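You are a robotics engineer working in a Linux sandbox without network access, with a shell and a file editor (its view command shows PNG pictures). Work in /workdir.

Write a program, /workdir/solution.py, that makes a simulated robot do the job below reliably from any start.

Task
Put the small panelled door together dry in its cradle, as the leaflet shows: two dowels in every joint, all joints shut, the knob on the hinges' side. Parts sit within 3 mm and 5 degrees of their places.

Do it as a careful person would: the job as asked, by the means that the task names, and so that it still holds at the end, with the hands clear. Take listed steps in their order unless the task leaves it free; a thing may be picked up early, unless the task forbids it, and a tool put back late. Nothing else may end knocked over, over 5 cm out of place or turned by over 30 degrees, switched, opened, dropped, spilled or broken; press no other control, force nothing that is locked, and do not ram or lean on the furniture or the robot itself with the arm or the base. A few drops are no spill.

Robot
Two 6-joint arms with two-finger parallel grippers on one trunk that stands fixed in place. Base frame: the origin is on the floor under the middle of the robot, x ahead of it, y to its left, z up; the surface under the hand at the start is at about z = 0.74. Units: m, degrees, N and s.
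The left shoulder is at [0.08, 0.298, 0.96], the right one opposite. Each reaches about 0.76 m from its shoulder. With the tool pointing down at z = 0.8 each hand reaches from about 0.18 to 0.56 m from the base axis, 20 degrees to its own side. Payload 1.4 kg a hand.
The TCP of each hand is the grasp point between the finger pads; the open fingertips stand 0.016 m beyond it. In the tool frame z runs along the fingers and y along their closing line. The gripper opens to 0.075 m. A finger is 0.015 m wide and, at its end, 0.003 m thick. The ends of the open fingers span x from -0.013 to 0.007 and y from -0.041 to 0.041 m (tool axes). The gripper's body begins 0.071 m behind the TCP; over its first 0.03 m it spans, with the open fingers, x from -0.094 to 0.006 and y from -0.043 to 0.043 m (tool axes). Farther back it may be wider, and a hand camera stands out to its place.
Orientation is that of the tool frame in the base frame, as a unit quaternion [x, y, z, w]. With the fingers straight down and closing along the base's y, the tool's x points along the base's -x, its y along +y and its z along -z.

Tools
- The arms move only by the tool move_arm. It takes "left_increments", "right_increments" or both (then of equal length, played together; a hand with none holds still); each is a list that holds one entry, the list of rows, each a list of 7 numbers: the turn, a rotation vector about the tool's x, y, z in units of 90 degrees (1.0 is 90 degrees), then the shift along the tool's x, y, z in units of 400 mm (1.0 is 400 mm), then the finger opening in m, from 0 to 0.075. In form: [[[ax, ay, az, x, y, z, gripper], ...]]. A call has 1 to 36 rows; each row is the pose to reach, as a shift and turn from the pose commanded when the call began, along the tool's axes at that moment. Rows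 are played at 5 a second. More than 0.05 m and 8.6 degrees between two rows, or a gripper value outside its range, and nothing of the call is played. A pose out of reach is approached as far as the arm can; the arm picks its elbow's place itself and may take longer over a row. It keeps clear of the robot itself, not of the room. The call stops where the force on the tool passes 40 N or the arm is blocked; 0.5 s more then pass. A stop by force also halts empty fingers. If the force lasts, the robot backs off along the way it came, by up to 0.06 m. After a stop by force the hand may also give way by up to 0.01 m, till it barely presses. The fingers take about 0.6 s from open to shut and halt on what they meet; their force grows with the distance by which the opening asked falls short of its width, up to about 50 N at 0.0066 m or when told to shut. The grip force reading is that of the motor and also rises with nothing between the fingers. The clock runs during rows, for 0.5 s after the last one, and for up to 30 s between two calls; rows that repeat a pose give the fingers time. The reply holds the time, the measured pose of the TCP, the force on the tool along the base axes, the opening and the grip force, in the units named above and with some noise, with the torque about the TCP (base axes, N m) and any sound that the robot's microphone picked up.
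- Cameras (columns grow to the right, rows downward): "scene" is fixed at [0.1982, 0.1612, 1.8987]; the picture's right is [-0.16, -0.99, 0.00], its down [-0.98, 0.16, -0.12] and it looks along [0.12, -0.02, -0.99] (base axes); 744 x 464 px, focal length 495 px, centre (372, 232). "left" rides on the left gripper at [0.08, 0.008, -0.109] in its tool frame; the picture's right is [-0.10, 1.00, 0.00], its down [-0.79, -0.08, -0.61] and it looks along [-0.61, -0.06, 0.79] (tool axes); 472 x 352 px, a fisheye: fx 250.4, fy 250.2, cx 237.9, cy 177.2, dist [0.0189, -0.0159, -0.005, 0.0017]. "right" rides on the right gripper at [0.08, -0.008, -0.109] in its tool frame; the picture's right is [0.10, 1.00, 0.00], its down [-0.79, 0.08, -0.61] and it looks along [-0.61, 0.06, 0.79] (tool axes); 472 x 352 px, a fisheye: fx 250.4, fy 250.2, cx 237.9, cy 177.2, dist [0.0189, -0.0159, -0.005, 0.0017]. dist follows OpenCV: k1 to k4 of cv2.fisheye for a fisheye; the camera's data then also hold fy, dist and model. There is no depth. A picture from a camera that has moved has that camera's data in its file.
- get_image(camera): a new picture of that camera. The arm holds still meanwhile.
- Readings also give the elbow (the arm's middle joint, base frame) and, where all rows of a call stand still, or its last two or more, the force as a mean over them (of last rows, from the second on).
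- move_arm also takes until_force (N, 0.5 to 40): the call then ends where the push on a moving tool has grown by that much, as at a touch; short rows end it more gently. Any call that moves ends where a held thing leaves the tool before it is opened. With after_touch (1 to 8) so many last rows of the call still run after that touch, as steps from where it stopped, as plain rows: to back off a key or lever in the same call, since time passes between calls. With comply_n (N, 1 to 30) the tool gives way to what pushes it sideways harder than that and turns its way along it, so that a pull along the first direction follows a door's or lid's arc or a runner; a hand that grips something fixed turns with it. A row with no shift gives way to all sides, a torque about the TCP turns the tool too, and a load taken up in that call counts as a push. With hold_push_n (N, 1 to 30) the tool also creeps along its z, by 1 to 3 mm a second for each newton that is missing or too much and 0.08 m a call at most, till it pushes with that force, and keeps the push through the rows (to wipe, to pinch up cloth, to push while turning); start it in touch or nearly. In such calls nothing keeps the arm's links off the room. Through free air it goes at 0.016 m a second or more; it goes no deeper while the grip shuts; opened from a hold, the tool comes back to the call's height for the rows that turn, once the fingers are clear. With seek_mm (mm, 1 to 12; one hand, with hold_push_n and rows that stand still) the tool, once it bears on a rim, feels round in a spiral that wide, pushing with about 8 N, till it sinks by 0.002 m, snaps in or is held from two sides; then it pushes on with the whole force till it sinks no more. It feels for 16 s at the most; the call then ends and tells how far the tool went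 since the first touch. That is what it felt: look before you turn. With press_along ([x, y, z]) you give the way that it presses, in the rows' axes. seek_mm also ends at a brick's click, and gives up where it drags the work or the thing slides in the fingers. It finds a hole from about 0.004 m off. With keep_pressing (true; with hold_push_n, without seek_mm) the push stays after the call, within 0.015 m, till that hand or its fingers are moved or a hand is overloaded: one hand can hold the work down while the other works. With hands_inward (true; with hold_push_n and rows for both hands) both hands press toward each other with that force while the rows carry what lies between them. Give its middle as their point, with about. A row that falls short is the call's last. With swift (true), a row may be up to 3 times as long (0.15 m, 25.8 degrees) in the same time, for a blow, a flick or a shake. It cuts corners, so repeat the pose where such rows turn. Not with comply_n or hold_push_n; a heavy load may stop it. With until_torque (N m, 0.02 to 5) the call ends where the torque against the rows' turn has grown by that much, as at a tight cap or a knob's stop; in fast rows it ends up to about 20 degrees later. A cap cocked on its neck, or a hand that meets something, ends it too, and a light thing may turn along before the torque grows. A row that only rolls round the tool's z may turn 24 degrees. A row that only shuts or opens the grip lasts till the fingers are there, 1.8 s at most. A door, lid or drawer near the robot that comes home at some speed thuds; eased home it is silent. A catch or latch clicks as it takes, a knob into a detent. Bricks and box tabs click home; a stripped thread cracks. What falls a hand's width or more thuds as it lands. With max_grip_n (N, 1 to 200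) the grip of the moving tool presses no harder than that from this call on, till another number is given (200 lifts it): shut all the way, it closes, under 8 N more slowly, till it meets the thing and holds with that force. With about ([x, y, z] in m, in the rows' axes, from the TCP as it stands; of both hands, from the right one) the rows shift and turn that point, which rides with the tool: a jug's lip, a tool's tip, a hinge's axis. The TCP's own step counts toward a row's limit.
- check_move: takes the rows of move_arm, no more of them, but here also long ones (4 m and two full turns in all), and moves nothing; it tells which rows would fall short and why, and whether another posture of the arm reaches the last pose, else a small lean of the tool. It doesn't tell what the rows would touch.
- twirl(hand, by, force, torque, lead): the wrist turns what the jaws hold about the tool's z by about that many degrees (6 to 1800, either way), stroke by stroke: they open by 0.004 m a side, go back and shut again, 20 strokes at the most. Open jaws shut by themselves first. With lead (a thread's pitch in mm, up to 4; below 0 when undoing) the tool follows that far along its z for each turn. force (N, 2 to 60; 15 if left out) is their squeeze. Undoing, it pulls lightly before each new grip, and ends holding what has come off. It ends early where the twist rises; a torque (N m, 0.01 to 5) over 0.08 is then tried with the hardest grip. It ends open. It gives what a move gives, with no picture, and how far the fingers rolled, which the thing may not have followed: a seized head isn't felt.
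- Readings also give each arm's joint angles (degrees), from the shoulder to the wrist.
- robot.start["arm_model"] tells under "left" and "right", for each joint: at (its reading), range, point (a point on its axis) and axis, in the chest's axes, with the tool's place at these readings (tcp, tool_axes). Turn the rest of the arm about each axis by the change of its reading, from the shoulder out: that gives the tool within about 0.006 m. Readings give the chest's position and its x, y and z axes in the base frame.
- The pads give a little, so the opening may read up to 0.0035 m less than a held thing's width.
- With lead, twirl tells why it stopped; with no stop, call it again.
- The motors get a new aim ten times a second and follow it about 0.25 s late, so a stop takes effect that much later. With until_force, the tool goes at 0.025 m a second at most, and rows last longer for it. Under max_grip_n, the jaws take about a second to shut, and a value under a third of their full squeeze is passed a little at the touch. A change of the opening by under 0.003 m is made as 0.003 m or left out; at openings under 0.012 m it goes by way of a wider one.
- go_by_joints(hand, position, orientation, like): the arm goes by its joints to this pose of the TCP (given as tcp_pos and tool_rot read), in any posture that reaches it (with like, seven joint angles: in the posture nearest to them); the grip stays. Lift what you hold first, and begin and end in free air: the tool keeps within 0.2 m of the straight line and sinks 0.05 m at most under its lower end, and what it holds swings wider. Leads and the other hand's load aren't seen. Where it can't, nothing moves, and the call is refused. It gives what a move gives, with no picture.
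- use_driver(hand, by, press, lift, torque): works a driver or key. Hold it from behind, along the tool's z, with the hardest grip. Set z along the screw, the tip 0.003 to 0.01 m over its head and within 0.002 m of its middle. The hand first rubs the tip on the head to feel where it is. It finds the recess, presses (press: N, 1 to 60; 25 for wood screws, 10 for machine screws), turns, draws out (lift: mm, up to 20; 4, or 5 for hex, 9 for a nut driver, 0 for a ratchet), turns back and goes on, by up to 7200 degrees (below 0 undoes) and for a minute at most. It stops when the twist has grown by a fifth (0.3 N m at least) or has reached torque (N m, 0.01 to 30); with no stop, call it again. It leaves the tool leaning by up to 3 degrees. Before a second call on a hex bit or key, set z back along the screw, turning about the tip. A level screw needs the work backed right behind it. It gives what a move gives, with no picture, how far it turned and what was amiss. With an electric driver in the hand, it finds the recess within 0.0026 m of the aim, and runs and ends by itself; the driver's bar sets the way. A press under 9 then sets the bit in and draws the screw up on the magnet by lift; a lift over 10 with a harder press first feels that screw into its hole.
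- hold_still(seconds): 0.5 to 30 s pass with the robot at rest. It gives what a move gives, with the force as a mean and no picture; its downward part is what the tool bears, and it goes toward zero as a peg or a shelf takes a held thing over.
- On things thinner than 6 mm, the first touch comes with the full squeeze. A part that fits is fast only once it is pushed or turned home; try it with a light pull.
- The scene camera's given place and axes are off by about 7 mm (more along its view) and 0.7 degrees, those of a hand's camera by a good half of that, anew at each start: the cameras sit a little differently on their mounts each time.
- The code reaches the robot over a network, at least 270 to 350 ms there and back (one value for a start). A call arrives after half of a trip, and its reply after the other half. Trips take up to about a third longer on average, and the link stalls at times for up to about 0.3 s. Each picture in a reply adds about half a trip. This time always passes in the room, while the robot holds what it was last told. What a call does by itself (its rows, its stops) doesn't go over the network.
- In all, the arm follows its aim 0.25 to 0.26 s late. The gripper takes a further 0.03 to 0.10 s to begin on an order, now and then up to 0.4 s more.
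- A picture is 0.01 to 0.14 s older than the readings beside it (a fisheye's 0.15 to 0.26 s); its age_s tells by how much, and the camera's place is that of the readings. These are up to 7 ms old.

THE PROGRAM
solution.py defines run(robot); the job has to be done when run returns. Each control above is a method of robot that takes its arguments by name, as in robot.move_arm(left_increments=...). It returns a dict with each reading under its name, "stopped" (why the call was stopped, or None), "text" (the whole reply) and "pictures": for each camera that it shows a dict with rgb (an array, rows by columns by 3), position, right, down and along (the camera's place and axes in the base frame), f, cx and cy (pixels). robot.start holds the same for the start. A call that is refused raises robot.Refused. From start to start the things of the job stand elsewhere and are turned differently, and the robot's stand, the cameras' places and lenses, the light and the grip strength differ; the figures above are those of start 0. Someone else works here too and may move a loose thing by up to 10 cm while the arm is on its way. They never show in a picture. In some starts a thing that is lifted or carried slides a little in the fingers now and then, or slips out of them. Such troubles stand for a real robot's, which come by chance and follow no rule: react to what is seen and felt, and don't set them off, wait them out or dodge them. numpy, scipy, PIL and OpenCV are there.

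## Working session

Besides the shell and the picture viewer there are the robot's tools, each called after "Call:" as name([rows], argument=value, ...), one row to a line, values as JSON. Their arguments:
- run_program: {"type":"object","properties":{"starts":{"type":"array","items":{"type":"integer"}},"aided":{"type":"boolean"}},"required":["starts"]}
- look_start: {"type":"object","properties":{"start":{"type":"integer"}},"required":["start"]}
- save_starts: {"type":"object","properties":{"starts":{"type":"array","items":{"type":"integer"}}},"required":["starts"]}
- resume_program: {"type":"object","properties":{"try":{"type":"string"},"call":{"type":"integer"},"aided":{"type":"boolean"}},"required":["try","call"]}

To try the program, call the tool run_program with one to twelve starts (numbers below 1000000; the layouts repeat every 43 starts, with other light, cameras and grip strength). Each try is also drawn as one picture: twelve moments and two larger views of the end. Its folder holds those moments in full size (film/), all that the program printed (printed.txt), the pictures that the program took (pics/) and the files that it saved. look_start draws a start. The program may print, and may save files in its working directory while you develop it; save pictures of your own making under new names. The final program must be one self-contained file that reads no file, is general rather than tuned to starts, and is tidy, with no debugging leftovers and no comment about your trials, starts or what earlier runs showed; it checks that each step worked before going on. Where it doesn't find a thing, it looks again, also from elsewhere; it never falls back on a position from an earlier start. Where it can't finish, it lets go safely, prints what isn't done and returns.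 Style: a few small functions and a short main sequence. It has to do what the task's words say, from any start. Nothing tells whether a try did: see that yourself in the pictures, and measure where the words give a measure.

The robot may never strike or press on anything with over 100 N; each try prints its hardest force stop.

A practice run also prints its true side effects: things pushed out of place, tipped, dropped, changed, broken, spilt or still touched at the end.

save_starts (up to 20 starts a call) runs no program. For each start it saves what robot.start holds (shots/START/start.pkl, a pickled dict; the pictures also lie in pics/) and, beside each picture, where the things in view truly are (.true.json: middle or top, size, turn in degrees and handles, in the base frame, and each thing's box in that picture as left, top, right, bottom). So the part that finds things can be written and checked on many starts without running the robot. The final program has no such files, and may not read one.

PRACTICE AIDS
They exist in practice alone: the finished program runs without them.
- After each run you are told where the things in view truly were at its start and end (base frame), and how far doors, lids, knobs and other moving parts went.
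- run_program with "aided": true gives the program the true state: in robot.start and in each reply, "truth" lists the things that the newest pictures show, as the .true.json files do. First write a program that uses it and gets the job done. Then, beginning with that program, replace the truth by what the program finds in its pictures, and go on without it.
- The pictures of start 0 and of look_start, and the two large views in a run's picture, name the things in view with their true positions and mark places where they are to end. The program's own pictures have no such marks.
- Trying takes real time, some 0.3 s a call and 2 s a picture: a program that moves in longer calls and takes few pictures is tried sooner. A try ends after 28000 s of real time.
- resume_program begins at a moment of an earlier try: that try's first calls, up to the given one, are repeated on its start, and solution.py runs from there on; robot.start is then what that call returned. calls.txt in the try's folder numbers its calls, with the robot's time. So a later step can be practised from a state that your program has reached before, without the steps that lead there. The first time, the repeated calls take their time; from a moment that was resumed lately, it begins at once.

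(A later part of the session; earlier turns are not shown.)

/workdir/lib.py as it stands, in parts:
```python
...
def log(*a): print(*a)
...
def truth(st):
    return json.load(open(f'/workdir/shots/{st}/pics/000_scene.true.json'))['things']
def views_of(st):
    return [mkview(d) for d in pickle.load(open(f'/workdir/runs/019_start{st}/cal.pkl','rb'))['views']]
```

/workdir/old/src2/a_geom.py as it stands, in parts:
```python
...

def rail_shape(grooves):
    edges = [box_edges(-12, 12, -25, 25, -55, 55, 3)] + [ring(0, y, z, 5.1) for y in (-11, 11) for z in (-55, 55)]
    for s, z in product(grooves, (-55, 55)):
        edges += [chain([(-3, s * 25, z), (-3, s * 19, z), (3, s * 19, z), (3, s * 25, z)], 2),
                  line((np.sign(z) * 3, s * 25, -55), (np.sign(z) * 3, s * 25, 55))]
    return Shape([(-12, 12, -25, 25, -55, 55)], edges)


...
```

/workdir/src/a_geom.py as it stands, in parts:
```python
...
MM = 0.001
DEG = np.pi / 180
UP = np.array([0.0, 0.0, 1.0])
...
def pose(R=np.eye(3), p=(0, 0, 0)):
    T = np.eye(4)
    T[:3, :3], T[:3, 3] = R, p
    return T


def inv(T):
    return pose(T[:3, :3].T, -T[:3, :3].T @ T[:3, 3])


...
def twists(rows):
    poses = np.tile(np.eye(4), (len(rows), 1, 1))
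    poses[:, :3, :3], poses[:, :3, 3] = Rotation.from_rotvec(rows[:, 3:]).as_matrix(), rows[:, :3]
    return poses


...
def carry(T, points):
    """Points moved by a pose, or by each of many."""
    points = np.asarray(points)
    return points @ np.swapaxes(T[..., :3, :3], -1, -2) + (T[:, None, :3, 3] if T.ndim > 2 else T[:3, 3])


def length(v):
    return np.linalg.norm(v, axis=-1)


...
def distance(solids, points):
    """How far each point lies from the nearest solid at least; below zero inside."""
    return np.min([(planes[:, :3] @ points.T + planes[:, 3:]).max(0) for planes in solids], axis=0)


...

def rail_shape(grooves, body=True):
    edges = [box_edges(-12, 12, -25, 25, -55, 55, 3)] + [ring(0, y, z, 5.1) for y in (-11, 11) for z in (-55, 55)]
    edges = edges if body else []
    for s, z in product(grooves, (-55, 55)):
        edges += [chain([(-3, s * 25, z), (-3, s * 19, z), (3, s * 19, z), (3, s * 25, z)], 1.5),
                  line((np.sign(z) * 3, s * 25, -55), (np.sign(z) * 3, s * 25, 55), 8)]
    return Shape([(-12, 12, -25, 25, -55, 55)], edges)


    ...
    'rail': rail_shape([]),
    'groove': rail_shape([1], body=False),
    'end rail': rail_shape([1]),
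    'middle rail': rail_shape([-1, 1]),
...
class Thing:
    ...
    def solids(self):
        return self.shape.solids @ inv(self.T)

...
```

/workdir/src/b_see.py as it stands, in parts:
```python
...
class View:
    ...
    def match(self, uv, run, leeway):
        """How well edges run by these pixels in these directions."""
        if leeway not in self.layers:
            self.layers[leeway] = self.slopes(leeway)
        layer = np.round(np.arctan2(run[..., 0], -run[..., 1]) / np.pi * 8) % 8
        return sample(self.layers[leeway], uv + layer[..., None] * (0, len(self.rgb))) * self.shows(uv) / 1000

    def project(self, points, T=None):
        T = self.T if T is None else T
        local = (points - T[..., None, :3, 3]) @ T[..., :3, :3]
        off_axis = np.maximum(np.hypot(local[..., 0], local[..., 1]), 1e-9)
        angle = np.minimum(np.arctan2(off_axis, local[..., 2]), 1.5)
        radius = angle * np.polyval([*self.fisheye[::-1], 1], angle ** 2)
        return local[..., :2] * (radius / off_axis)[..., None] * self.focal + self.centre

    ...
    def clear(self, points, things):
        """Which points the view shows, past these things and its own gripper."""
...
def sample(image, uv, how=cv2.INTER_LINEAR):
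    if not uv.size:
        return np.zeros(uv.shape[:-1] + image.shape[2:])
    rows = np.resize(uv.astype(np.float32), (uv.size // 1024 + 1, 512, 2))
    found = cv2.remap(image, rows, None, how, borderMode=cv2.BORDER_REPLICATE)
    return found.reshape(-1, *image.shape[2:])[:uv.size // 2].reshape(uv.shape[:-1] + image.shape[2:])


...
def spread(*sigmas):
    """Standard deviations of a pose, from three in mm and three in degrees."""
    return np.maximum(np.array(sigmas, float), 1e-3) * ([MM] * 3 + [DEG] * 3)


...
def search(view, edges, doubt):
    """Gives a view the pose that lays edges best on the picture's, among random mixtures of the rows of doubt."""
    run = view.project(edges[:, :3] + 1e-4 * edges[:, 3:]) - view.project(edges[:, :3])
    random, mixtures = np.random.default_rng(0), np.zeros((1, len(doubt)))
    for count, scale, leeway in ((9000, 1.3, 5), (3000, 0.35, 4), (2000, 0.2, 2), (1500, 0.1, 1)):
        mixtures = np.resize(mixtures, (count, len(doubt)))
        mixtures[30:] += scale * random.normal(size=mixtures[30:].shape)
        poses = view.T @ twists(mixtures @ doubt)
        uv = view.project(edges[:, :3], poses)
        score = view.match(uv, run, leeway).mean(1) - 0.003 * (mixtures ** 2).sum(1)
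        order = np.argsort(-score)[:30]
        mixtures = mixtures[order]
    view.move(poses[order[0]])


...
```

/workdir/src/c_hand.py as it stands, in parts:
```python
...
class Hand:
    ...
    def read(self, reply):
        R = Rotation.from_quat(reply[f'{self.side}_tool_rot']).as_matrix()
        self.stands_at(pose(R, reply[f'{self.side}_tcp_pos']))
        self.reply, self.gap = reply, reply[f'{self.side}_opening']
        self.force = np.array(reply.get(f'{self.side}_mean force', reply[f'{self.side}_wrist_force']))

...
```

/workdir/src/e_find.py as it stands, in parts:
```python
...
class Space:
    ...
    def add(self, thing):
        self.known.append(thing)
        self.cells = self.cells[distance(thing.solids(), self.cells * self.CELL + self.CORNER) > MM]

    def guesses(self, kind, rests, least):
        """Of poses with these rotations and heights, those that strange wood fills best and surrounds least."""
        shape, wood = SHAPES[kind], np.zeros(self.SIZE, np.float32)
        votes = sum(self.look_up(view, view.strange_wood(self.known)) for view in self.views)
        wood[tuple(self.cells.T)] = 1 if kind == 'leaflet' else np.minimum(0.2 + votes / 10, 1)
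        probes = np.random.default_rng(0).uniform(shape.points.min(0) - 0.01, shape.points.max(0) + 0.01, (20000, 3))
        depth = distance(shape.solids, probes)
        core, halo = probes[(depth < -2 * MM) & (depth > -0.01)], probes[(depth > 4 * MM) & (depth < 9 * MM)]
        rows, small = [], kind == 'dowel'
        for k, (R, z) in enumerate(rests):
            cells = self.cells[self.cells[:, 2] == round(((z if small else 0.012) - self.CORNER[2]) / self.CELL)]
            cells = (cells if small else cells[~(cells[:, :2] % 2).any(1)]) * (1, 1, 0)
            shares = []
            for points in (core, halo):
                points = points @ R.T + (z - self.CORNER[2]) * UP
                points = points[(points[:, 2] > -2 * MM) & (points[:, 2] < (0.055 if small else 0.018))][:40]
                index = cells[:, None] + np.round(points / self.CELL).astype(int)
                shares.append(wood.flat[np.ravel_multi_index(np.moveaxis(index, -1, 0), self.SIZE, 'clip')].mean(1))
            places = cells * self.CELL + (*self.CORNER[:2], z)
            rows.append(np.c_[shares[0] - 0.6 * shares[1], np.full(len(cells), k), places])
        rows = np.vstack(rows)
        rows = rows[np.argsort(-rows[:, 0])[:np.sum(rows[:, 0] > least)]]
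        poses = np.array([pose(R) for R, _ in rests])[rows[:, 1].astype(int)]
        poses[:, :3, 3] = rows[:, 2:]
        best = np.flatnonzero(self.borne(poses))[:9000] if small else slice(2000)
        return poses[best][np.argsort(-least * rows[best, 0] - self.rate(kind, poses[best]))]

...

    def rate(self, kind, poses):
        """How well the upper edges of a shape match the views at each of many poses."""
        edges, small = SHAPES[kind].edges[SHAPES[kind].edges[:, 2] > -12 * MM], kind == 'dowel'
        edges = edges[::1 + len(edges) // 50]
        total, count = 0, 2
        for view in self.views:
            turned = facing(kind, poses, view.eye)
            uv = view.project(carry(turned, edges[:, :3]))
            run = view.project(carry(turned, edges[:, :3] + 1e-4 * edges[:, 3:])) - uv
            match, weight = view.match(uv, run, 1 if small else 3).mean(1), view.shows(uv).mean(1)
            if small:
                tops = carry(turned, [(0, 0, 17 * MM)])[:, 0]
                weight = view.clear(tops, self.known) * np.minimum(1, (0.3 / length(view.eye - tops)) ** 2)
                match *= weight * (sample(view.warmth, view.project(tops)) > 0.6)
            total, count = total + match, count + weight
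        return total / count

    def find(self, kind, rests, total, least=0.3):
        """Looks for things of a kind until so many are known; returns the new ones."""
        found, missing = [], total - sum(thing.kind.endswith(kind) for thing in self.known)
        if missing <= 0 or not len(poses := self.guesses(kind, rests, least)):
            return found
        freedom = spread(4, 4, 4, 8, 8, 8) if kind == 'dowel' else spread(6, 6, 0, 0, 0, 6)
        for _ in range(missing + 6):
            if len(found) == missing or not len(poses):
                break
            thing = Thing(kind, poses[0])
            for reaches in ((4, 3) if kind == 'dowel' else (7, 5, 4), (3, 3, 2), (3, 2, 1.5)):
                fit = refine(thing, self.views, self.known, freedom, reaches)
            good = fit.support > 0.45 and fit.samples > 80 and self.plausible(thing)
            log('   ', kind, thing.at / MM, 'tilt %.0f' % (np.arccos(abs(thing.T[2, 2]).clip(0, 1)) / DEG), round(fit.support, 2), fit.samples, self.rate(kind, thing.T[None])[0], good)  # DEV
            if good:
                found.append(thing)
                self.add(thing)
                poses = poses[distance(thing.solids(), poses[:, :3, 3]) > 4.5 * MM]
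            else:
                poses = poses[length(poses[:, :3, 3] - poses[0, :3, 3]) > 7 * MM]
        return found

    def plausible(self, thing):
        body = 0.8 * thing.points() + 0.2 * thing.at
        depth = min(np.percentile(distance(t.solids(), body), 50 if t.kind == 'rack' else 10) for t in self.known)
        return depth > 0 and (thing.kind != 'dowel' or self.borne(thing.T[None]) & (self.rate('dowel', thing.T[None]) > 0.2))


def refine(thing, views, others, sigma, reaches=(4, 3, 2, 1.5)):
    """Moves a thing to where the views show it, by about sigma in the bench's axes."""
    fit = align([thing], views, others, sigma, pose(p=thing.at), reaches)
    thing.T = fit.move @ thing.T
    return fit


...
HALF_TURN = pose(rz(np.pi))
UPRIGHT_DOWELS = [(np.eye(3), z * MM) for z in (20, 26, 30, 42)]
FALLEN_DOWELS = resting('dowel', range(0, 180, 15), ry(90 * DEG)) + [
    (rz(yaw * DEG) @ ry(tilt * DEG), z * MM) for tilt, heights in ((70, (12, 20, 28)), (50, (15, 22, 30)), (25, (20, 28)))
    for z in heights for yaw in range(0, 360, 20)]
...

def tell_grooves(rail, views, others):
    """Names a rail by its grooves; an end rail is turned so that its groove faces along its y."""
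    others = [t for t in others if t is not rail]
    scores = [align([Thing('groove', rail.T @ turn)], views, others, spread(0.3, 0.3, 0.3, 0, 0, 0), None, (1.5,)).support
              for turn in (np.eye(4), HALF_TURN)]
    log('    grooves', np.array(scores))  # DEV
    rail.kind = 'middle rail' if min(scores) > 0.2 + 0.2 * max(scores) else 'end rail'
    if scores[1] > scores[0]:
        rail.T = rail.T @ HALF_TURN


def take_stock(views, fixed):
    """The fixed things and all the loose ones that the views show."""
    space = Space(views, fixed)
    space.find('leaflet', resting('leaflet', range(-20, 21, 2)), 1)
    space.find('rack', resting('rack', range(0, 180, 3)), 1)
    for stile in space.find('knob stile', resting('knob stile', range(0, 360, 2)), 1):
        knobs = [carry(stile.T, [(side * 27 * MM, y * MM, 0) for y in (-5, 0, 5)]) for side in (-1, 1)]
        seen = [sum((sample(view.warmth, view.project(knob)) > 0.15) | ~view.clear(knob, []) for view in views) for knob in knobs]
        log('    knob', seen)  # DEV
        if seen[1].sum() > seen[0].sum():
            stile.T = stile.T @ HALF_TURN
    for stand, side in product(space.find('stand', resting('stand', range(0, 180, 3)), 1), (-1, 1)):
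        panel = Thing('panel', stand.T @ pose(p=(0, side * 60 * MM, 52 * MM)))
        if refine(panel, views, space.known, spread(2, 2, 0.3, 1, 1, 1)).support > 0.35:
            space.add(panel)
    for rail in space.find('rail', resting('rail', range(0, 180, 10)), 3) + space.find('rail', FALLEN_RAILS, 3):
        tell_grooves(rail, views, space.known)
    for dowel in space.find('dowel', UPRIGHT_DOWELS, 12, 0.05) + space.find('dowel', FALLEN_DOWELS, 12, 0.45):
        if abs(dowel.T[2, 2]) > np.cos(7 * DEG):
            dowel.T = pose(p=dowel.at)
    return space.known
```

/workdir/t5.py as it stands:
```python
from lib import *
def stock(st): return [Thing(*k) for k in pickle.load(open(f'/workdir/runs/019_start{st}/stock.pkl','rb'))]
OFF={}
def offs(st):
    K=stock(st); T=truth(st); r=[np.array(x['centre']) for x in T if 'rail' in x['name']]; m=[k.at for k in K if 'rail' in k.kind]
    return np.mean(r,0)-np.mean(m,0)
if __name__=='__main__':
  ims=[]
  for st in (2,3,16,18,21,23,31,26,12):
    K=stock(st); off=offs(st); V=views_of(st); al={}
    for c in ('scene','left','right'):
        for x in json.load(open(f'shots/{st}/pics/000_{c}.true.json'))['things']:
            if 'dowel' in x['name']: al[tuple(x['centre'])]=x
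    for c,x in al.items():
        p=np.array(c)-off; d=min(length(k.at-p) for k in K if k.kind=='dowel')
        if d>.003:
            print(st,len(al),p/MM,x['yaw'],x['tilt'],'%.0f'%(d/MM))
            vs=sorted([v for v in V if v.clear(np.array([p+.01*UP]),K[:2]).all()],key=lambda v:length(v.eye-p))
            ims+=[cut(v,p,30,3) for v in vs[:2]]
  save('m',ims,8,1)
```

```bash
cd /workdir; export OMP_NUM_THREADS=1; python3 - <<'E'
e=open('src/e_find.py').read()
i=e.index("    def find(self"); j=e.index("    def plausible")
e=e[:i]+'''    def best_fit(self, kind, T):
        """A thing fitted to the views from this pose and from the likeliest ones near it, with its support."""
        freedom = spread(3, 3, 3, 8, 8, 8) if kind == 'dowel' else spread(5, 5, 0, 0, 0, 8 if kind == 'rail' else 2)
        best, random = (0, Thing(kind, T)), np.random.default_rng(0)
        for _ in range(4):
            thing = Thing(kind, T)
            for reaches in ((4, 3, 3), (3, 2, 1.5)):
                fit = refine(thing, self.views, self.known, freedom, reaches)
            best = max(best, (fit.support * (fit.samples > 80), thing), key=lambda pair: pair[0])
            if not 0.25 < best[0] < 0.68 or not self.plausible(best[1]):
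                break
            centre = pose(p=best[1].at)
            near = centre @ twists(0.7 * freedom * random.normal(size=(400, 6))) @ inv(centre) @ best[1].T
            T = near[np.argmax(self.rate(kind, near, 1))]
        return best

    def find(self, kind, rests, total, wood=0.3, support=0.45):
        """Looks for things of a kind until so many are known; returns the new ones."""
        found, missing = [], total - sum(thing.kind.endswith(kind) for thing in self.known)
        poses = self.guesses(kind, rests, wood) if missing > 0 else []
        for _ in range(missing + 6):
            if len(found) == missing or not len(poses):
                break
            score, thing = self.best_fit(kind, poses[0])
            good = score > support and self.plausible(thing)
            log('   ', kind, thing.at / MM, 'tilt %.0f' % (np.arccos(abs(thing.T[2, 2]).clip(0, 1)) / DEG), round(score, 2), 0, self.rate(kind, thing.T[None], 1)[0], good)  # DEV
            if good:
                found.append(thing)
                self.add(thing)
                poses = poses[distance(thing.solids(), poses[:, :3, 3]) > 4.5 * MM]
            else:
                poses = poses[length(poses[:, :3, 3] - poses[0, :3, 3]) > 7 * MM]
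        return found

'''+e[j:]
e=e.replace("def rate(self, kind, poses):","def rate(self, kind, poses, leeway):").replace("view.match(uv, run, 1 if small else 3)","view.match(uv, run, leeway)")
e=e.replace("self.rate(kind, poses[best]))]","self.rate(kind, poses[best], 1 if small else 3))]").replace("self.rate('dowel', thing.T[None])","self.rate('dowel', thing.T[None], 1)")
e=e.replace("12, 0.05) +","12, 0.05, 0.55) +").replace("12, 0.45):","12, 0.45, 0.33):")
open('src/e_find.py','w').write(e)
E
(python3 t4.py 0 2 3 16 18 21 > /tmp/a.txt 2>&1 &  python3 t4.py 23 31 32 42 26 12 > /tmp/b.txt 2>&1; wait); cat /tmp/a.txt /tmp/b.txt | sed 's/array//g; s/, dtype=[a-z0-9]*//g; s/\[(\[.*\])\]  odd/ odd/'
```

```text
0 25s 21 maxerr [0.67 0.75 1.27] z 0.38 grooves [0.9 0.1] [0.88 0.86] [0.63 0.09]
   good  bad  odd
2 32s 20 maxerr [ 51.16 150.57   1.6 ] z 0.78 grooves [0.89 0.87] [0.54 0.22] [0.72 0.06]
   good 0.58/0.36 0.63/0.34 0.64/0.45 0.67/0.29  bad 0.68/0.26 0.75/0.00 0.62/0.27 0.84/0.20 0.80/0.20 0.73/0.00 0.58/0.00 0.49/0.03  odd (([ -29.49, -397.4 ,   20.77]), 24)
3 26s 21 maxerr [0.88 0.58 2.16] z 0.67 grooves [0.01 0.74] [0.78 0.11] [0.35 0.38]
   good 0.62/0.29 0.80/0.30 0.75/0.29  bad  odd (([  -2.81, -415.42,   29.56]), 0)
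16 30s 21 maxerr [0.43 0.9  1.7 ] z 0.6 grooves [0.64 0.09] [0.8  0.76] [0.8  0.06]
   good 0.60/0.39 0.51/0.38  bad 0.75/0.00 0.66/0.31 0.40/0.06 0.77/0.00 0.76/0.04 0.00/0.20 0.56/0.00  odd (([-56.09, -23.96,   8.45]), 79)
18 33s 21 maxerr [  6.88 329.23   2.88] z 0.77 grooves [0.82 0.13] [0.37 0.67] [0.64 0.53]
   good 0.63/0.23 0.83/0.29 0.64/0.27 0.57/0.37  bad 0.00/0.22 0.58/0.00 0.00/0.18 0.60/0.10 0.00/0.17 0.77/0.00 0.49/0.00  odd (([  58.78, -412.22,   22.88]), 13) (([ 59.68, -78.38,   5.03]), 87)
21 34s 21 maxerr [0.72 0.53 1.67] z 0.65 grooves [0.93 0.85] [0.15 0.77] [0.17 0.78]
   good 0.62/0.38 0.48/0.23  bad 0.62/0.18 0.57/0.31 0.74/0.28 0.31/0.19 0.75/0.00 0.73/0.00 0.37/0.21  odd (([  90.07, -262.87,    6.67]), 86)
23 33s 21 maxerr [0.56 0.59 0.77] z 0.51 grooves [0.03 0.86] [0.68 0.81] [0.78 0.07]
   good 0.62/0.37 0.60/0.27 0.53/0.36  bad 0.70/0.00 0.74/0.00 0.78/0.00 0.52/0.29 0.46/0.18 0.41/0.00 0.64/0.10  odd (([ -36.18, -121.33,   26.4 ]), 0) (([  17.87, -199.29,   15.69]), 51)
31 32s 21 maxerr [0.77 0.58 0.91] z 0.35 grooves [0.94 0.72] [0.36 0.84] [0.12 0.87]
   good 0.57/0.35 0.64/0.31 0.55/0.47  bad 0.46/0.00 0.58/0.10 0.00/0.17 0.59/0.00 0.00/0.17 0.00/0.17 0.55/0.26  odd (([ -38.38, -119.36,   26.33]), 0) (([-59.75,  79.67,   4.87]), 88)
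32 32s 21 maxerr [1.1  1.2  1.64] z 0.29 grooves [0.75 0.58] [0.11 0.65] [0.61 0.03]
   good 0.58/0.31 0.80/0.30 0.54/0.47  bad 0.67/0.00 0.42/0.23 0.75/0.00 0.74/0.16 0.65/0.00 0.00/0.16 0.35/0.00  odd (([ -62.54, -121.72,    5.02]), 90)
42 30s 21 maxerr [0.82 0.91 0.74] z 0.27 grooves [0.61 0.62] [0.14 0.56] [0.05 0.57]
   good 0.61/0.41 0.57/0.46 0.55/0.40  bad 0.81/0.00 0.45/0.14 0.36/0.14 0.69/0.00 0.32/0.11 0.00/0.12 0.28/0.12 0.00/0.12  odd (([ 32.06, -75.09,  26.21]), 0) (([119.17, -32.57,   4.77]), 90) (([ 65.96, -36.37,   4.87]), 90)
26 25s 21 maxerr [0.6  0.43 1.28] z 0.45 grooves [0.81 0.16] [0.7  0.82] [0.8  0.08]
   good 0.64/0.36 0.63/0.27 0.85/0.35 0.85/0.33 0.74/0.29  bad  odd (([-34.19, -74.06,  26.54]), 0) (([ 39.11, -62.91,  26.08]), 0)
12 28s 21 maxerr [89.38 99.   99.  ] z 0.57 grooves [0.63 0.18] [0.45 0.04] [0.45 0.15]
   good 0.64/0.35 0.59/0.21 0.54/0.19  bad 0.43/0.17  odd (([34.03, 91.11, 26.19]), 0)
```

```bash
cd /workdir; export OMP_NUM_THREADS=1; python3 - <<'E'
a=open('src/a_geom.py').read()
a=a.replace("def rail_shape(grooves, body=True):","def rail_shape(grooves):").replace("    edges = edges if body else []\n","").replace("    'groove': rail_shape([1], body=False),\n","")
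a=a.replace("(3, s * 25, z)], 1.5),","(3, s * 25, z)], 2),").replace("(np.sign(z) * 3, s * 25, 55), 8)]","(np.sign(z) * 3, s * 25, 55), 5)]")
open('src/a_geom.py','w').write(a)
e=open('src/e_find.py').read()
i=e.index("def tell_grooves"); j=e.index("def take_stock")
e=e[:i]+'''def groove_shade(rail, side, views, others):
    """How much darker than beside it a rail is where it may have a groove."""
    spots = np.array([(0, side * 22, z) for z in (-55, 55)] + [(0, side * 25, z) for z in (-20, 10, 40)]) * MM
    normals = np.array([-UP, UP] + [(0, side, 0)] * 3) @ rail.T[:3, :3].T
    rows = [carry(rail.T, spots + (x * MM, 0, 0)) for x in (-7.5, 0, 7.5)]
    shade, count = 0, 1e-9
    for view in views:
        sight = view.eye - rows[1]
        weight = (normals * sight).sum(1).clip(0) ** 2 / length(sight) ** 6
        weight *= np.all([view.clear(row, [t for t in others if t is not rail]) for row in rows], axis=0)
        one, middle, other = (sample(view.tones, view.project(row))[:, 0] for row in rows)
        shade, count = shade + weight @ (1 - middle / np.minimum(one, other)).clip(-0.2), count + weight.sum()
    return shade / count


def tell_grooves(rail, views, others):
    """Names a rail by its grooves; an end rail is turned so that its groove faces along its y."""
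    shades = [groove_shade(rail, side, views, others) for side in (1, -1)]
    log('    grooves', np.array(shades))  # DEV
    rail.kind = 'middle rail' if min(shades) > 0.13 else 'end rail'
    if rail.kind == 'end rail' and shades[1] > shades[0]:
        rail.T = rail.T @ HALF_TURN


'''+e[j:]
e=e.replace("""    for dowel in space.find('dowel', UPRIGHT_DOWELS, 12, 0.05, 0.55) + space.find('dowel', FALLEN_DOWELS, 12, 0.45, 0.33):
        if abs(dowel.T[2, 2]) > np.cos(7 * DEG):
            dowel.T = pose(p=dowel.at)
""","""    for rests, wood, support in ((UPRIGHT_DOWELS, 0.05, 0.55), (FALLEN_DOWELS, 0.45, 0.33), (UPRIGHT_DOWELS, 0.3, 0.55)):
        for dowel in space.find('dowel', rests, 12, wood, support):
            dowel.T = pose(p=dowel.at) if abs(dowel.T[2, 2]) > np.cos(7 * DEG) else dowel.T
""")
open('src/e_find.py','w').write(e)
E
cat > t6.py <<'E'
from t5 import *
for st in (0,2,3,16,18,21,23,31,32,42,26,12):
    K=stock(st); V=views_of(st); off=offs(st); print(st,end=' ')
    for r in K:
        if 'rail' in r.kind:
            x=min(truth(st),key=lambda x:length(np.array(x['centre'])-off-r.at))
            print(x['name'][:3],np.array([groove_shade(r,s,V,K) for s in (1,-1)]),end=' ')
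    print()
E
python3 t6.py; python3 t4.py 2 | tail -8
```

```text
0 end [0.73 0.07] twi [0.88 0.83] end [ 0.76 -0.02] 
2 twi [0.86 0.76] end [0.76 0.07] end [ 0.79 -0.02] 
3 end [ 0.8  -0.05] end [0.77 0.05] twi [0.43 0.41] 
16 end [0.79 0.08] twi [0.8  0.84] end [ 0.83 -0.01] 
18 end [0.76 0.07] end [ 0.83 -0.03] twi [0.36 0.67] 
21 twi [0.84 0.91] end [ 0.54 -0.04] end [ 0.54 -0.02] 
23 end [0.83 0.05] twi [0.55 0.75] end [ 0.72 -0.02] 
31 twi [0.68 0.91] end [ 0.58 -0.06] end [0.76 0.09] 
32 twi [0.66 0.59] end [0.75 0.07] end [ 0.76 -0.02] 
42 twi [0.3  0.53] end [ 0.77 -0.02] end [0.79 0.09] 
26 end [ 0.84 -0.04] twi [0.84 0.61] end [0.79 0.07] 
12 end [0.74 0.05] end [ 0.6 -0.1] twi [-0.15  0.08] 
    dowel [ -29.49 -397.4    20.77] tilt 24 0.67 0 0.29192495013144987 [ True]
    dowel [  21.03 -546.86   21.62] tilt 3 0.8 0 0.19600528139631399 [False]
    dowel [-106.88  -34.81   17.48] tilt 5 0.73 0 0.0 False
    dowel [ 145.73 -336.6    13.76] tilt 6 0.58 0 0.0 False
    dowel [  20.58 -547.68    8.52] tilt 57 0.49 0 0.026872962479316927 [False]
    dowel [  21.08 -546.85   21.53] tilt 3 0.84 0 0.19606089380235744 [False]
2 33s 20 maxerr [ 51.16 150.57   1.6 ] z 0.78 grooves
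   good  bad  odd (array([ -29.49, -397.4 ,   20.77]), 24)
```

```bash
cd /workdir; ls; wc -l src/*.py exp/*.py
```

```text
an1.py
ba1.py
ba2.py
ba3.py
benches.pkl
cr.py
crop.py
dims.py
exp
findcr.py
kin0.py
lib.py
lib0.py
mont.py
old
ortho.py
pics
runs
shots
solution.py
src
start0
t1.py
t2.py
t3.py
t4.py
t5.py
t6.py
t7.py
t_cal.py
t_cov.py
t_cov2.py
t_fit.py
t_look.py
t_ov.py
t_z.py
v
  335 src/a_geom.py
  182 src/b_see.py
  202 src/c_hand.py
   44 src/d_survey.py
  183 src/e_find.py
   16 exp/collect.py
   65 exp/dev.py
   12 exp/e1.py
   20 exp/e2.py
   28 exp/e3.py
   15 exp/e4.py
   22 exp/e5.py
   20 exp/e6.py
   23 exp/e7.py
   19 exp/e8.py
   29 exp/e9.py
 1215 total
```

```bash
cd /workdir; cat src/a_geom.py
```

```text
"""Puts the small panelled door together in its cradle.

All places are kept in the bench frame: origin on the table under the middle of the cradle, y along the
cradle, z up. Things are found and followed by fitting their edges to the pictures.
"""
from dataclasses import dataclass
from functools import cached_property, lru_cache
from itertools import product

import cv2
import numpy as np
from scipy import ndimage
from scipy.optimize import least_squares
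from scipy.spatial import ConvexHull
from scipy.spatial.transform import Rotation

MM = 0.001
DEG = np.pi / 180
UP = np.array([0.0, 0.0, 1.0])


class Trouble(Exception):
    """A step did not work."""


# ---------------------------------------------------------------- poses

def rx(a):
    c, s = np.cos(a), np.sin(a)
    return np.array([[1, 0, 0], [0, c, -s], [0, s, c]])


def ry(a):
    c, s = np.cos(a), np.sin(a)
    return np.array([[c, 0, s], [0, 1, 0], [-s, 0, c]])


def rz(a):
    c, s = np.cos(a), np.sin(a)
    return np.array([[c, -s, 0], [s, c, 0], [0, 0, 1]])


def pose(R=np.eye(3), p=(0, 0, 0)):
    T = np.eye(4)
    T[:3, :3], T[:3, 3] = R, p
    return T


def inv(T):
    return pose(T[:3, :3].T, -T[:3, :3].T @ T[:3, 3])


def twist(x):
    """The pose for a shift and a rotation vector."""
    return pose(cv2.Rodrigues(np.array(x[3:], float))[0], x[:3])


def twists(rows):
    poses = np.tile(np.eye(4), (len(rows), 1, 1))
    poses[:, :3, :3], poses[:, :3, 3] = Rotation.from_rotvec(rows[:, 3:]).as_matrix(), rows[:, :3]
    return poses


def untwist(T):
    return np.r_[T[:3, 3], Rotation.from_matrix(T[:3, :3]).as_rotvec()]


def offset(A, B):
    """Shift and rotation vector that lead from A to B, in the outer axes."""
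    return untwist(pose(B[:3, :3] @ A[:3, :3].T, B[:3, 3] - A[:3, 3]))


def shifted(T, d):
    return pose(T[:3, :3], T[:3, 3] + d)


def carry(T, points):
    """Points moved by a pose, or by each of many."""
    points = np.asarray(points)
    return points @ np.swapaxes(T[..., :3, :3], -1, -2) + (T[:, None, :3, 3] if T.ndim > 2 else T[:3, 3])


def length(v):
    return np.linalg.norm(v, axis=-1)


def pointing(yaw, pitch, roll=0.0):
    """Tool axes: fingers down, leaning by pitch towards the heading yaw."""
    return rz(yaw) @ ry(-pitch) @ rx(roll) @ np.diag([-1.0, 1.0, -1.0])


# ---------------------------------------------------------------- an arm, from its foot

JOINT_LOW = np.array([-148, -88, -70, -178, -88, -118]) * DEG
JOINT_HIGH = np.array([148, 118, 85, -2, 88, 118]) * DEG
WRIST_TO_TCP = np.array([0.044, 0, 0.1663])


def links(q):
    """The tool's pose, a point on each joint's axis, and these axes."""
    turret = rz(q[0])
    shoulder = turret @ [0.02, 0, 0]
    elbow = shoulder + turret @ ry(q[1]) @ [0, 0, 0.264]
    wrist = elbow + turret @ ry(q[1] + q[2]) @ [0.245, 0, 0.06]
    pitched = turret @ ry(q[1] + q[2] + q[3])
    centre = wrist + pitched @ [0, 0, -0.074]
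    R = pitched @ rx(q[4]) @ rz(q[5]) @ pointing(0, 0)
    return (pose(R, centre + R @ WRIST_TO_TCP), np.array([0 * UP, shoulder, elbow, wrist, centre, centre]),
            np.array([UP, turret[:, 1], turret[:, 1], turret[:, 1], pitched[:, 0], -R[:, 2]]))


def forward(q):
    return links(q)[0]


def jacobian(q):
    T, points, axes = links(q)
    return np.vstack([np.cross(axes, T[:3, 3] - points).T, axes.T])


def inverse(T):
    """Joint angles for a tool pose; the elbow is straight where the pose is too far."""
    centre = T[:3, 3] - T[:3, :3] @ WRIST_TO_TCP
    turn = np.arctan2(centre[1], centre[0])
    M = rz(-turn) @ T[:3, :3] @ pointing(0, 0)
    pitch = np.arctan2(M[0, 2], M[2, 2])
    out = np.hypot(*centre[:2]) - 0.02 + 0.074 * np.sin(pitch)
    high = centre[2] + 0.074 * np.cos(pitch)
    upper, lower = 0.264, np.hypot(0.245, 0.06)
    bend = np.arccos(np.clip((out ** 2 + high ** 2 - upper ** 2 - lower ** 2) / (2 * upper * lower), -1, 1))
    shoulder = np.arctan2(out, high) - np.arctan2(lower * np.sin(bend), upper + lower * np.cos(bend))
    elbow = bend - np.arctan2(0.245, 0.06)
    return np.array([turn, shoulder, elbow, pitch - shoulder - elbow,
                     np.arcsin(np.clip(-M[1, 2], -1, 1)), np.arctan2(M[1, 0], M[1, 1])])


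def room(q):
    """The least angle that any joint has left."""
    return min((q - JOINT_LOW).min(), (JOINT_HIGH - q).min())


def weight_torques(q):
    """About what each joint bears of the arm's own weight."""
    T, points, axes = links(q)
    centres = np.vstack([(points[1:5] + points[2:6]) / 2, carry(T, [-0.035, 0, -0.095])])
    weights = np.outer([14.4, 9.6, 4.6, 3.9, 7.4], -UP)
    return np.array([np.cross(centres - points[j], weights)[max(j - 1, 0):].sum(0) @ axes[j] for j in range(6)])


# ---------------------------------------------------------------- shapes, given in mm

def line(a, b, step=4):
    """Samples of a straight edge: rows of point and direction."""
    a, span = np.array(a, float), np.subtract(b, a)
    n = max(1, round(length(span) / step))
    return np.c_[(a + span * (np.arange(n)[:, None] + 0.5) / n) * MM, np.tile(span / length(span), (n, 1))]


def chain(points, step=4):
    return np.vstack([line(a, b, step) for a, b in zip(points, points[1:])])


def rectangle(x0, x1, y0, y1, z, step=4):
    return chain([(x0, y0, z), (x1, y0, z), (x1, y1, z), (x0, y1, z), (x0, y0, z)], step)


def ring(x, y, z, radius, n=14):
    a = (np.arange(n) + 0.5) * 2 * np.pi / n
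    return np.c_[np.c_[x + radius * np.cos(a), y + radius * np.sin(a), z + 0 * a] * MM, -np.sin(a), np.cos(a), 0 * a]


def box_edges(x0, x1, y0, y1, z0, z1, step=4):
    posts = [line((x, y, z0), (x, y, z1), step) for x in (x0, x1) for y in (y0, y1)]
    return np.vstack([rectangle(x0, x1, y0, y1, z0, step), rectangle(x0, x1, y0, y1, z1, step), *posts])


def hull(points):
    """A convex solid as twelve planes."""
    return np.resize(np.unique(ConvexHull(np.array(points) * MM).equations.round(6), axis=0), (12, 4))


def box(x0, x1, y0, y1, z0, z1):
    return hull(list(product((x0, x1), (y0, y1), (z0, z1))))


def rod(x, y, radius, z0, z1):
    return hull([(x + radius * np.cos(a), y + radius * np.sin(a), z)
                 for a in np.arange(10) * np.pi / 5 for z in (z0, z1)])


def distance(solids, points):
    """How far each point lies from the nearest solid at least; below zero inside."""
    return np.min([(planes[:, :3] @ points.T + planes[:, 3:]).max(0) for planes in solids], axis=0)


def hidden(eye, points, solids, grown):
    """Which points lie behind the solids when these are grown by so much?"""
    out = np.zeros(len(points), bool)
    for planes in solids:
        rate = planes[:, :3] @ (points - eye).T
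        rate[rate == 0] = 1e-12
        meets = (grown - planes[:, :3] @ eye - planes[:, 3])[:, None] / rate
        out |= np.where(rate < 0, meets, 0).max(0).clip(0) < np.where(rate < 0, 1, meets).min(0).clip(None, 1)
    return out


class Shape:
    """Convex solids, the edges that show in pictures, and points that outline it for clearances."""

    def __init__(self, boxes, edges=None, solids=(), outline=()):
        self.solids = np.array([box(*b) for b in boxes] + list(solids))
        self.edges = np.vstack(edges or [box_edges(*b) for b in boxes])
        self.points = np.vstack([box_edges(*b, step=5) for b in boxes] + list(outline))[:, :3]


JOINTS = (-125, 0, 125)
HOLES = [joint + side for joint in JOINTS for side in (-11, 11)]
STILE_TOP, RAIL_TOP = 45, 155


def cradle_shape():
    """The cradle, with the edges of the table's rim."""
    boxes, edges = [], [rectangle(-255, 415.5, -605.5, 602, 0, 20)]
    for s in (-1, 1):
        boxes += [(-40, 40, s * 151, s * 170, 0, 28.2), (s * 28.2, s * 40, -170, 170, 0, 6)]
        edges += [line((-40, s * 170, z), (40, s * 170, z), 6) for z in (0, 28.2)]
        for t, (near, far) in product((-1, 1), ((33.1, 57), (126.3, 170))):
            boxes += [(t * 13, t * 40, s * near, s * far, 0, 28.2)]
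            top = [(13, near), (40, near), (40, far)] + [(13, far)] * (far < 170)
            edges += [chain([(t * x, s * y, 28.2) for x, y in top], 6)]
            edges += [line((t * 40, s * y, 6), (t * 40, s * y, 28.2), 6) for y in (near, far)]
        edges += [line((s * x, a, 6), (s * x, a + 66, 6), 7) for x in (28.2, 40) for a in (-125, -33, 59)]
    return Shape(boxes, edges)


def hinge_stile_shape():
    edges = [rectangle(-12, 12, -150, 150, 22.5, 5)] + [ring(0, y, 22.5, 5.1) for y in HOLES]
    edges += [rectangle(-3, 3, s * 19.2, s * 106, 22.5, 7) for s in (-1, 1)]
    return Shape([(-12, 12, -150, 150, -22.5, 22.5)], edges)


def rack_shape():
    holes = [ring(x, y, 11, 5.4, 8) for x in (-22.5, 22.5) for y in range(-90, 91, 36)]
    return Shape([(-43, 43, -110, 110, -11, 11)], [box_edges(-43, 43, -110, 110, -11, 11, 7)] + holes)


def rail_shape(grooves):
    edges = [box_edges(-12, 12, -25, 25, -55, 55, 3)] + [ring(0, y, z, 5.1) for y in (-11, 11) for z in (-55, 55)]
    for s, z in product(grooves, (-55, 55)):
        edges += [chain([(-3, s * 25, z), (-3, s * 19, z), (3, s * 19, z), (3, s * 25, z)], 2),
                  line((np.sign(z) * 3, s * 25, -55), (np.sign(z) * 3, s * 25, 55), 5)]
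    return Shape([(-12, 12, -25, 25, -55, 55)], edges)


LEAFLET = [(-10, -211.5, -10), (-10, 211.5, -10), (135, 211.5, 258), (135, -211.5, 258)]
SHAPES = {
    'cradle': cradle_shape(),
    'hinge stile': hinge_stile_shape(),
    'rack': rack_shape(),
    'dowel': Shape([], [ring(0, 0, 20, 3.9, 12), ring(0, 0, -18.8, 4.7, 12), line((0, -5, -17), (0, -5, 17), 2.5),
                        line((0, 5, -17), (0, 5, 17), 2.5)],
                   [rod(0, 0, 5.1, -20, 20)], [ring(0, 0, z, 5, 8) for z in range(-20, 21, 5)]),
    'rail': rail_shape([]),
    'end rail': rail_shape([1]),
    'middle rail': rail_shape([-1, 1]),
    'panel': Shape([(-2.5, 2.5, -43, 43, -60, 60)]),
    'knob stile': Shape([(-12, 12, -150, 150, -22.5, 22.5), (-34, -12, -11, 11, -11, 11)],
                        [box_edges(-12, 12, -150, 150, -22.5, 22.5, 5)]),
    'stand': Shape([(-30, 30, -115, 115, -14, 14)], [box_edges(-30, 30, -115, 115, -14, 14, 6)]),
    'leaflet': Shape([], [chain(LEAFLET + LEAFLET[:1], 15)], [hull(LEAFLET + [(260, y, -10) for y in (-212, 212)])],
                     [chain(LEAFLET + LEAFLET[:1], 8)]),
    'tin': Shape([(-45, 45, -45, 45, -60, 60)]),
}

FINGER_BACK = [(13.5, 3.0), (6.5, 4.3), (-7.5, 6.9), (-12.5, 8.1), (-17.5, 10.0), (-27.5, 14.0), (-47.5, 22.6)]


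@lru_cache(None)
def gripper_shape(opening):
    """The gripper with its camera at an opening given in mm."""
    solids, outline, edges = [], [], []
    for s in (-1, 1):
        def section(z, thick):
            return [(x, s * (opening / 2 + y), z) for x, y in ((6.7, 0), (6.7, thick), (z - 18, thick), (z - 18, 0))]
        for a, b in (((16, 3), (-12, 8)), ((-12, 8), (-52, 25)), ((-52, 25), (-71, 26))):
            solids += [hull(section(*a) + section(*b))]
            outline += [line(p, q) for p, q in zip(section(*a), section(*b))]
        outline += [chain(section(16, 3) + section(16, 3)[:1], 3)]
        edges += [chain([(6.5, s * (opening / 2 + y), z) for z, y in FINGER_BACK], 2),
                  line((-11.3, s * opening / 2, 5), (-31.4, s * (opening / 2 + 1.2), -14), 2),
                  line((6.5, s * (opening / 2 + 1), 15.5), (6.5, s * (opening / 2 + 2), 15.5), 0.15)]
    boxes = [(-94, 7, -45, 45, -101, -66), (-90, 0, -45, 45, -210, -101), (0, 65, -15, 15, -150, -118),
             (65, 108, -25, 25, -145, -100)]
    shape = Shape([], edges, solids + [box(*b) for b in boxes], outline + [box_edges(*b, step=9) for b in boxes])
    shape.seen = shape.solids[:-2]
    return shape


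def facing(kind, poses, eye):
    """The poses, those of dowels turned so that x and z point to the eye's side."""
    if kind == 'dowel':
        poses, sight = poses.copy(), eye - poses[..., :3, 3]
        poses[..., :3, 2] *= np.where((poses[..., :3, 2] * sight).sum(-1, keepdims=True) < 0, -1, 1)
        side = np.cross(poses[..., :3, 2], sight)
        poses[..., :3, 1] = side / length(side)[..., None]
        poses[..., :3, 0] = np.cross(poses[..., :3, 1], poses[..., :3, 2])
    return poses


@dataclass(eq=False)
class Thing:
    kind: str
    T: np.ndarray
    opening: int = 0

    @property
    def shape(self):
        return gripper_shape(self.opening) if self.kind == 'gripper' else SHAPES[self.kind]

    @property
    def at(self):
        return self.T[:3, 3]

    def solids(self):
        return self.shape.solids @ inv(self.T)

    def points(self):
        return carry(self.T, self.shape.points)

    def edges(self, eye):
        """Its edge samples that face an eye: rows of point and direction."""
        edges, T = self.shape.edges, facing(self.kind, self.T, eye)
        if self.kind != 'gripper':
            edges = edges[~hidden(carry(inv(T), eye), edges[:, :3], self.shape.solids, -0.7 * MM)]
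        return np.c_[carry(T, edges[:, :3]), edges[:, 3:] @ T[:3, :3].T]
```

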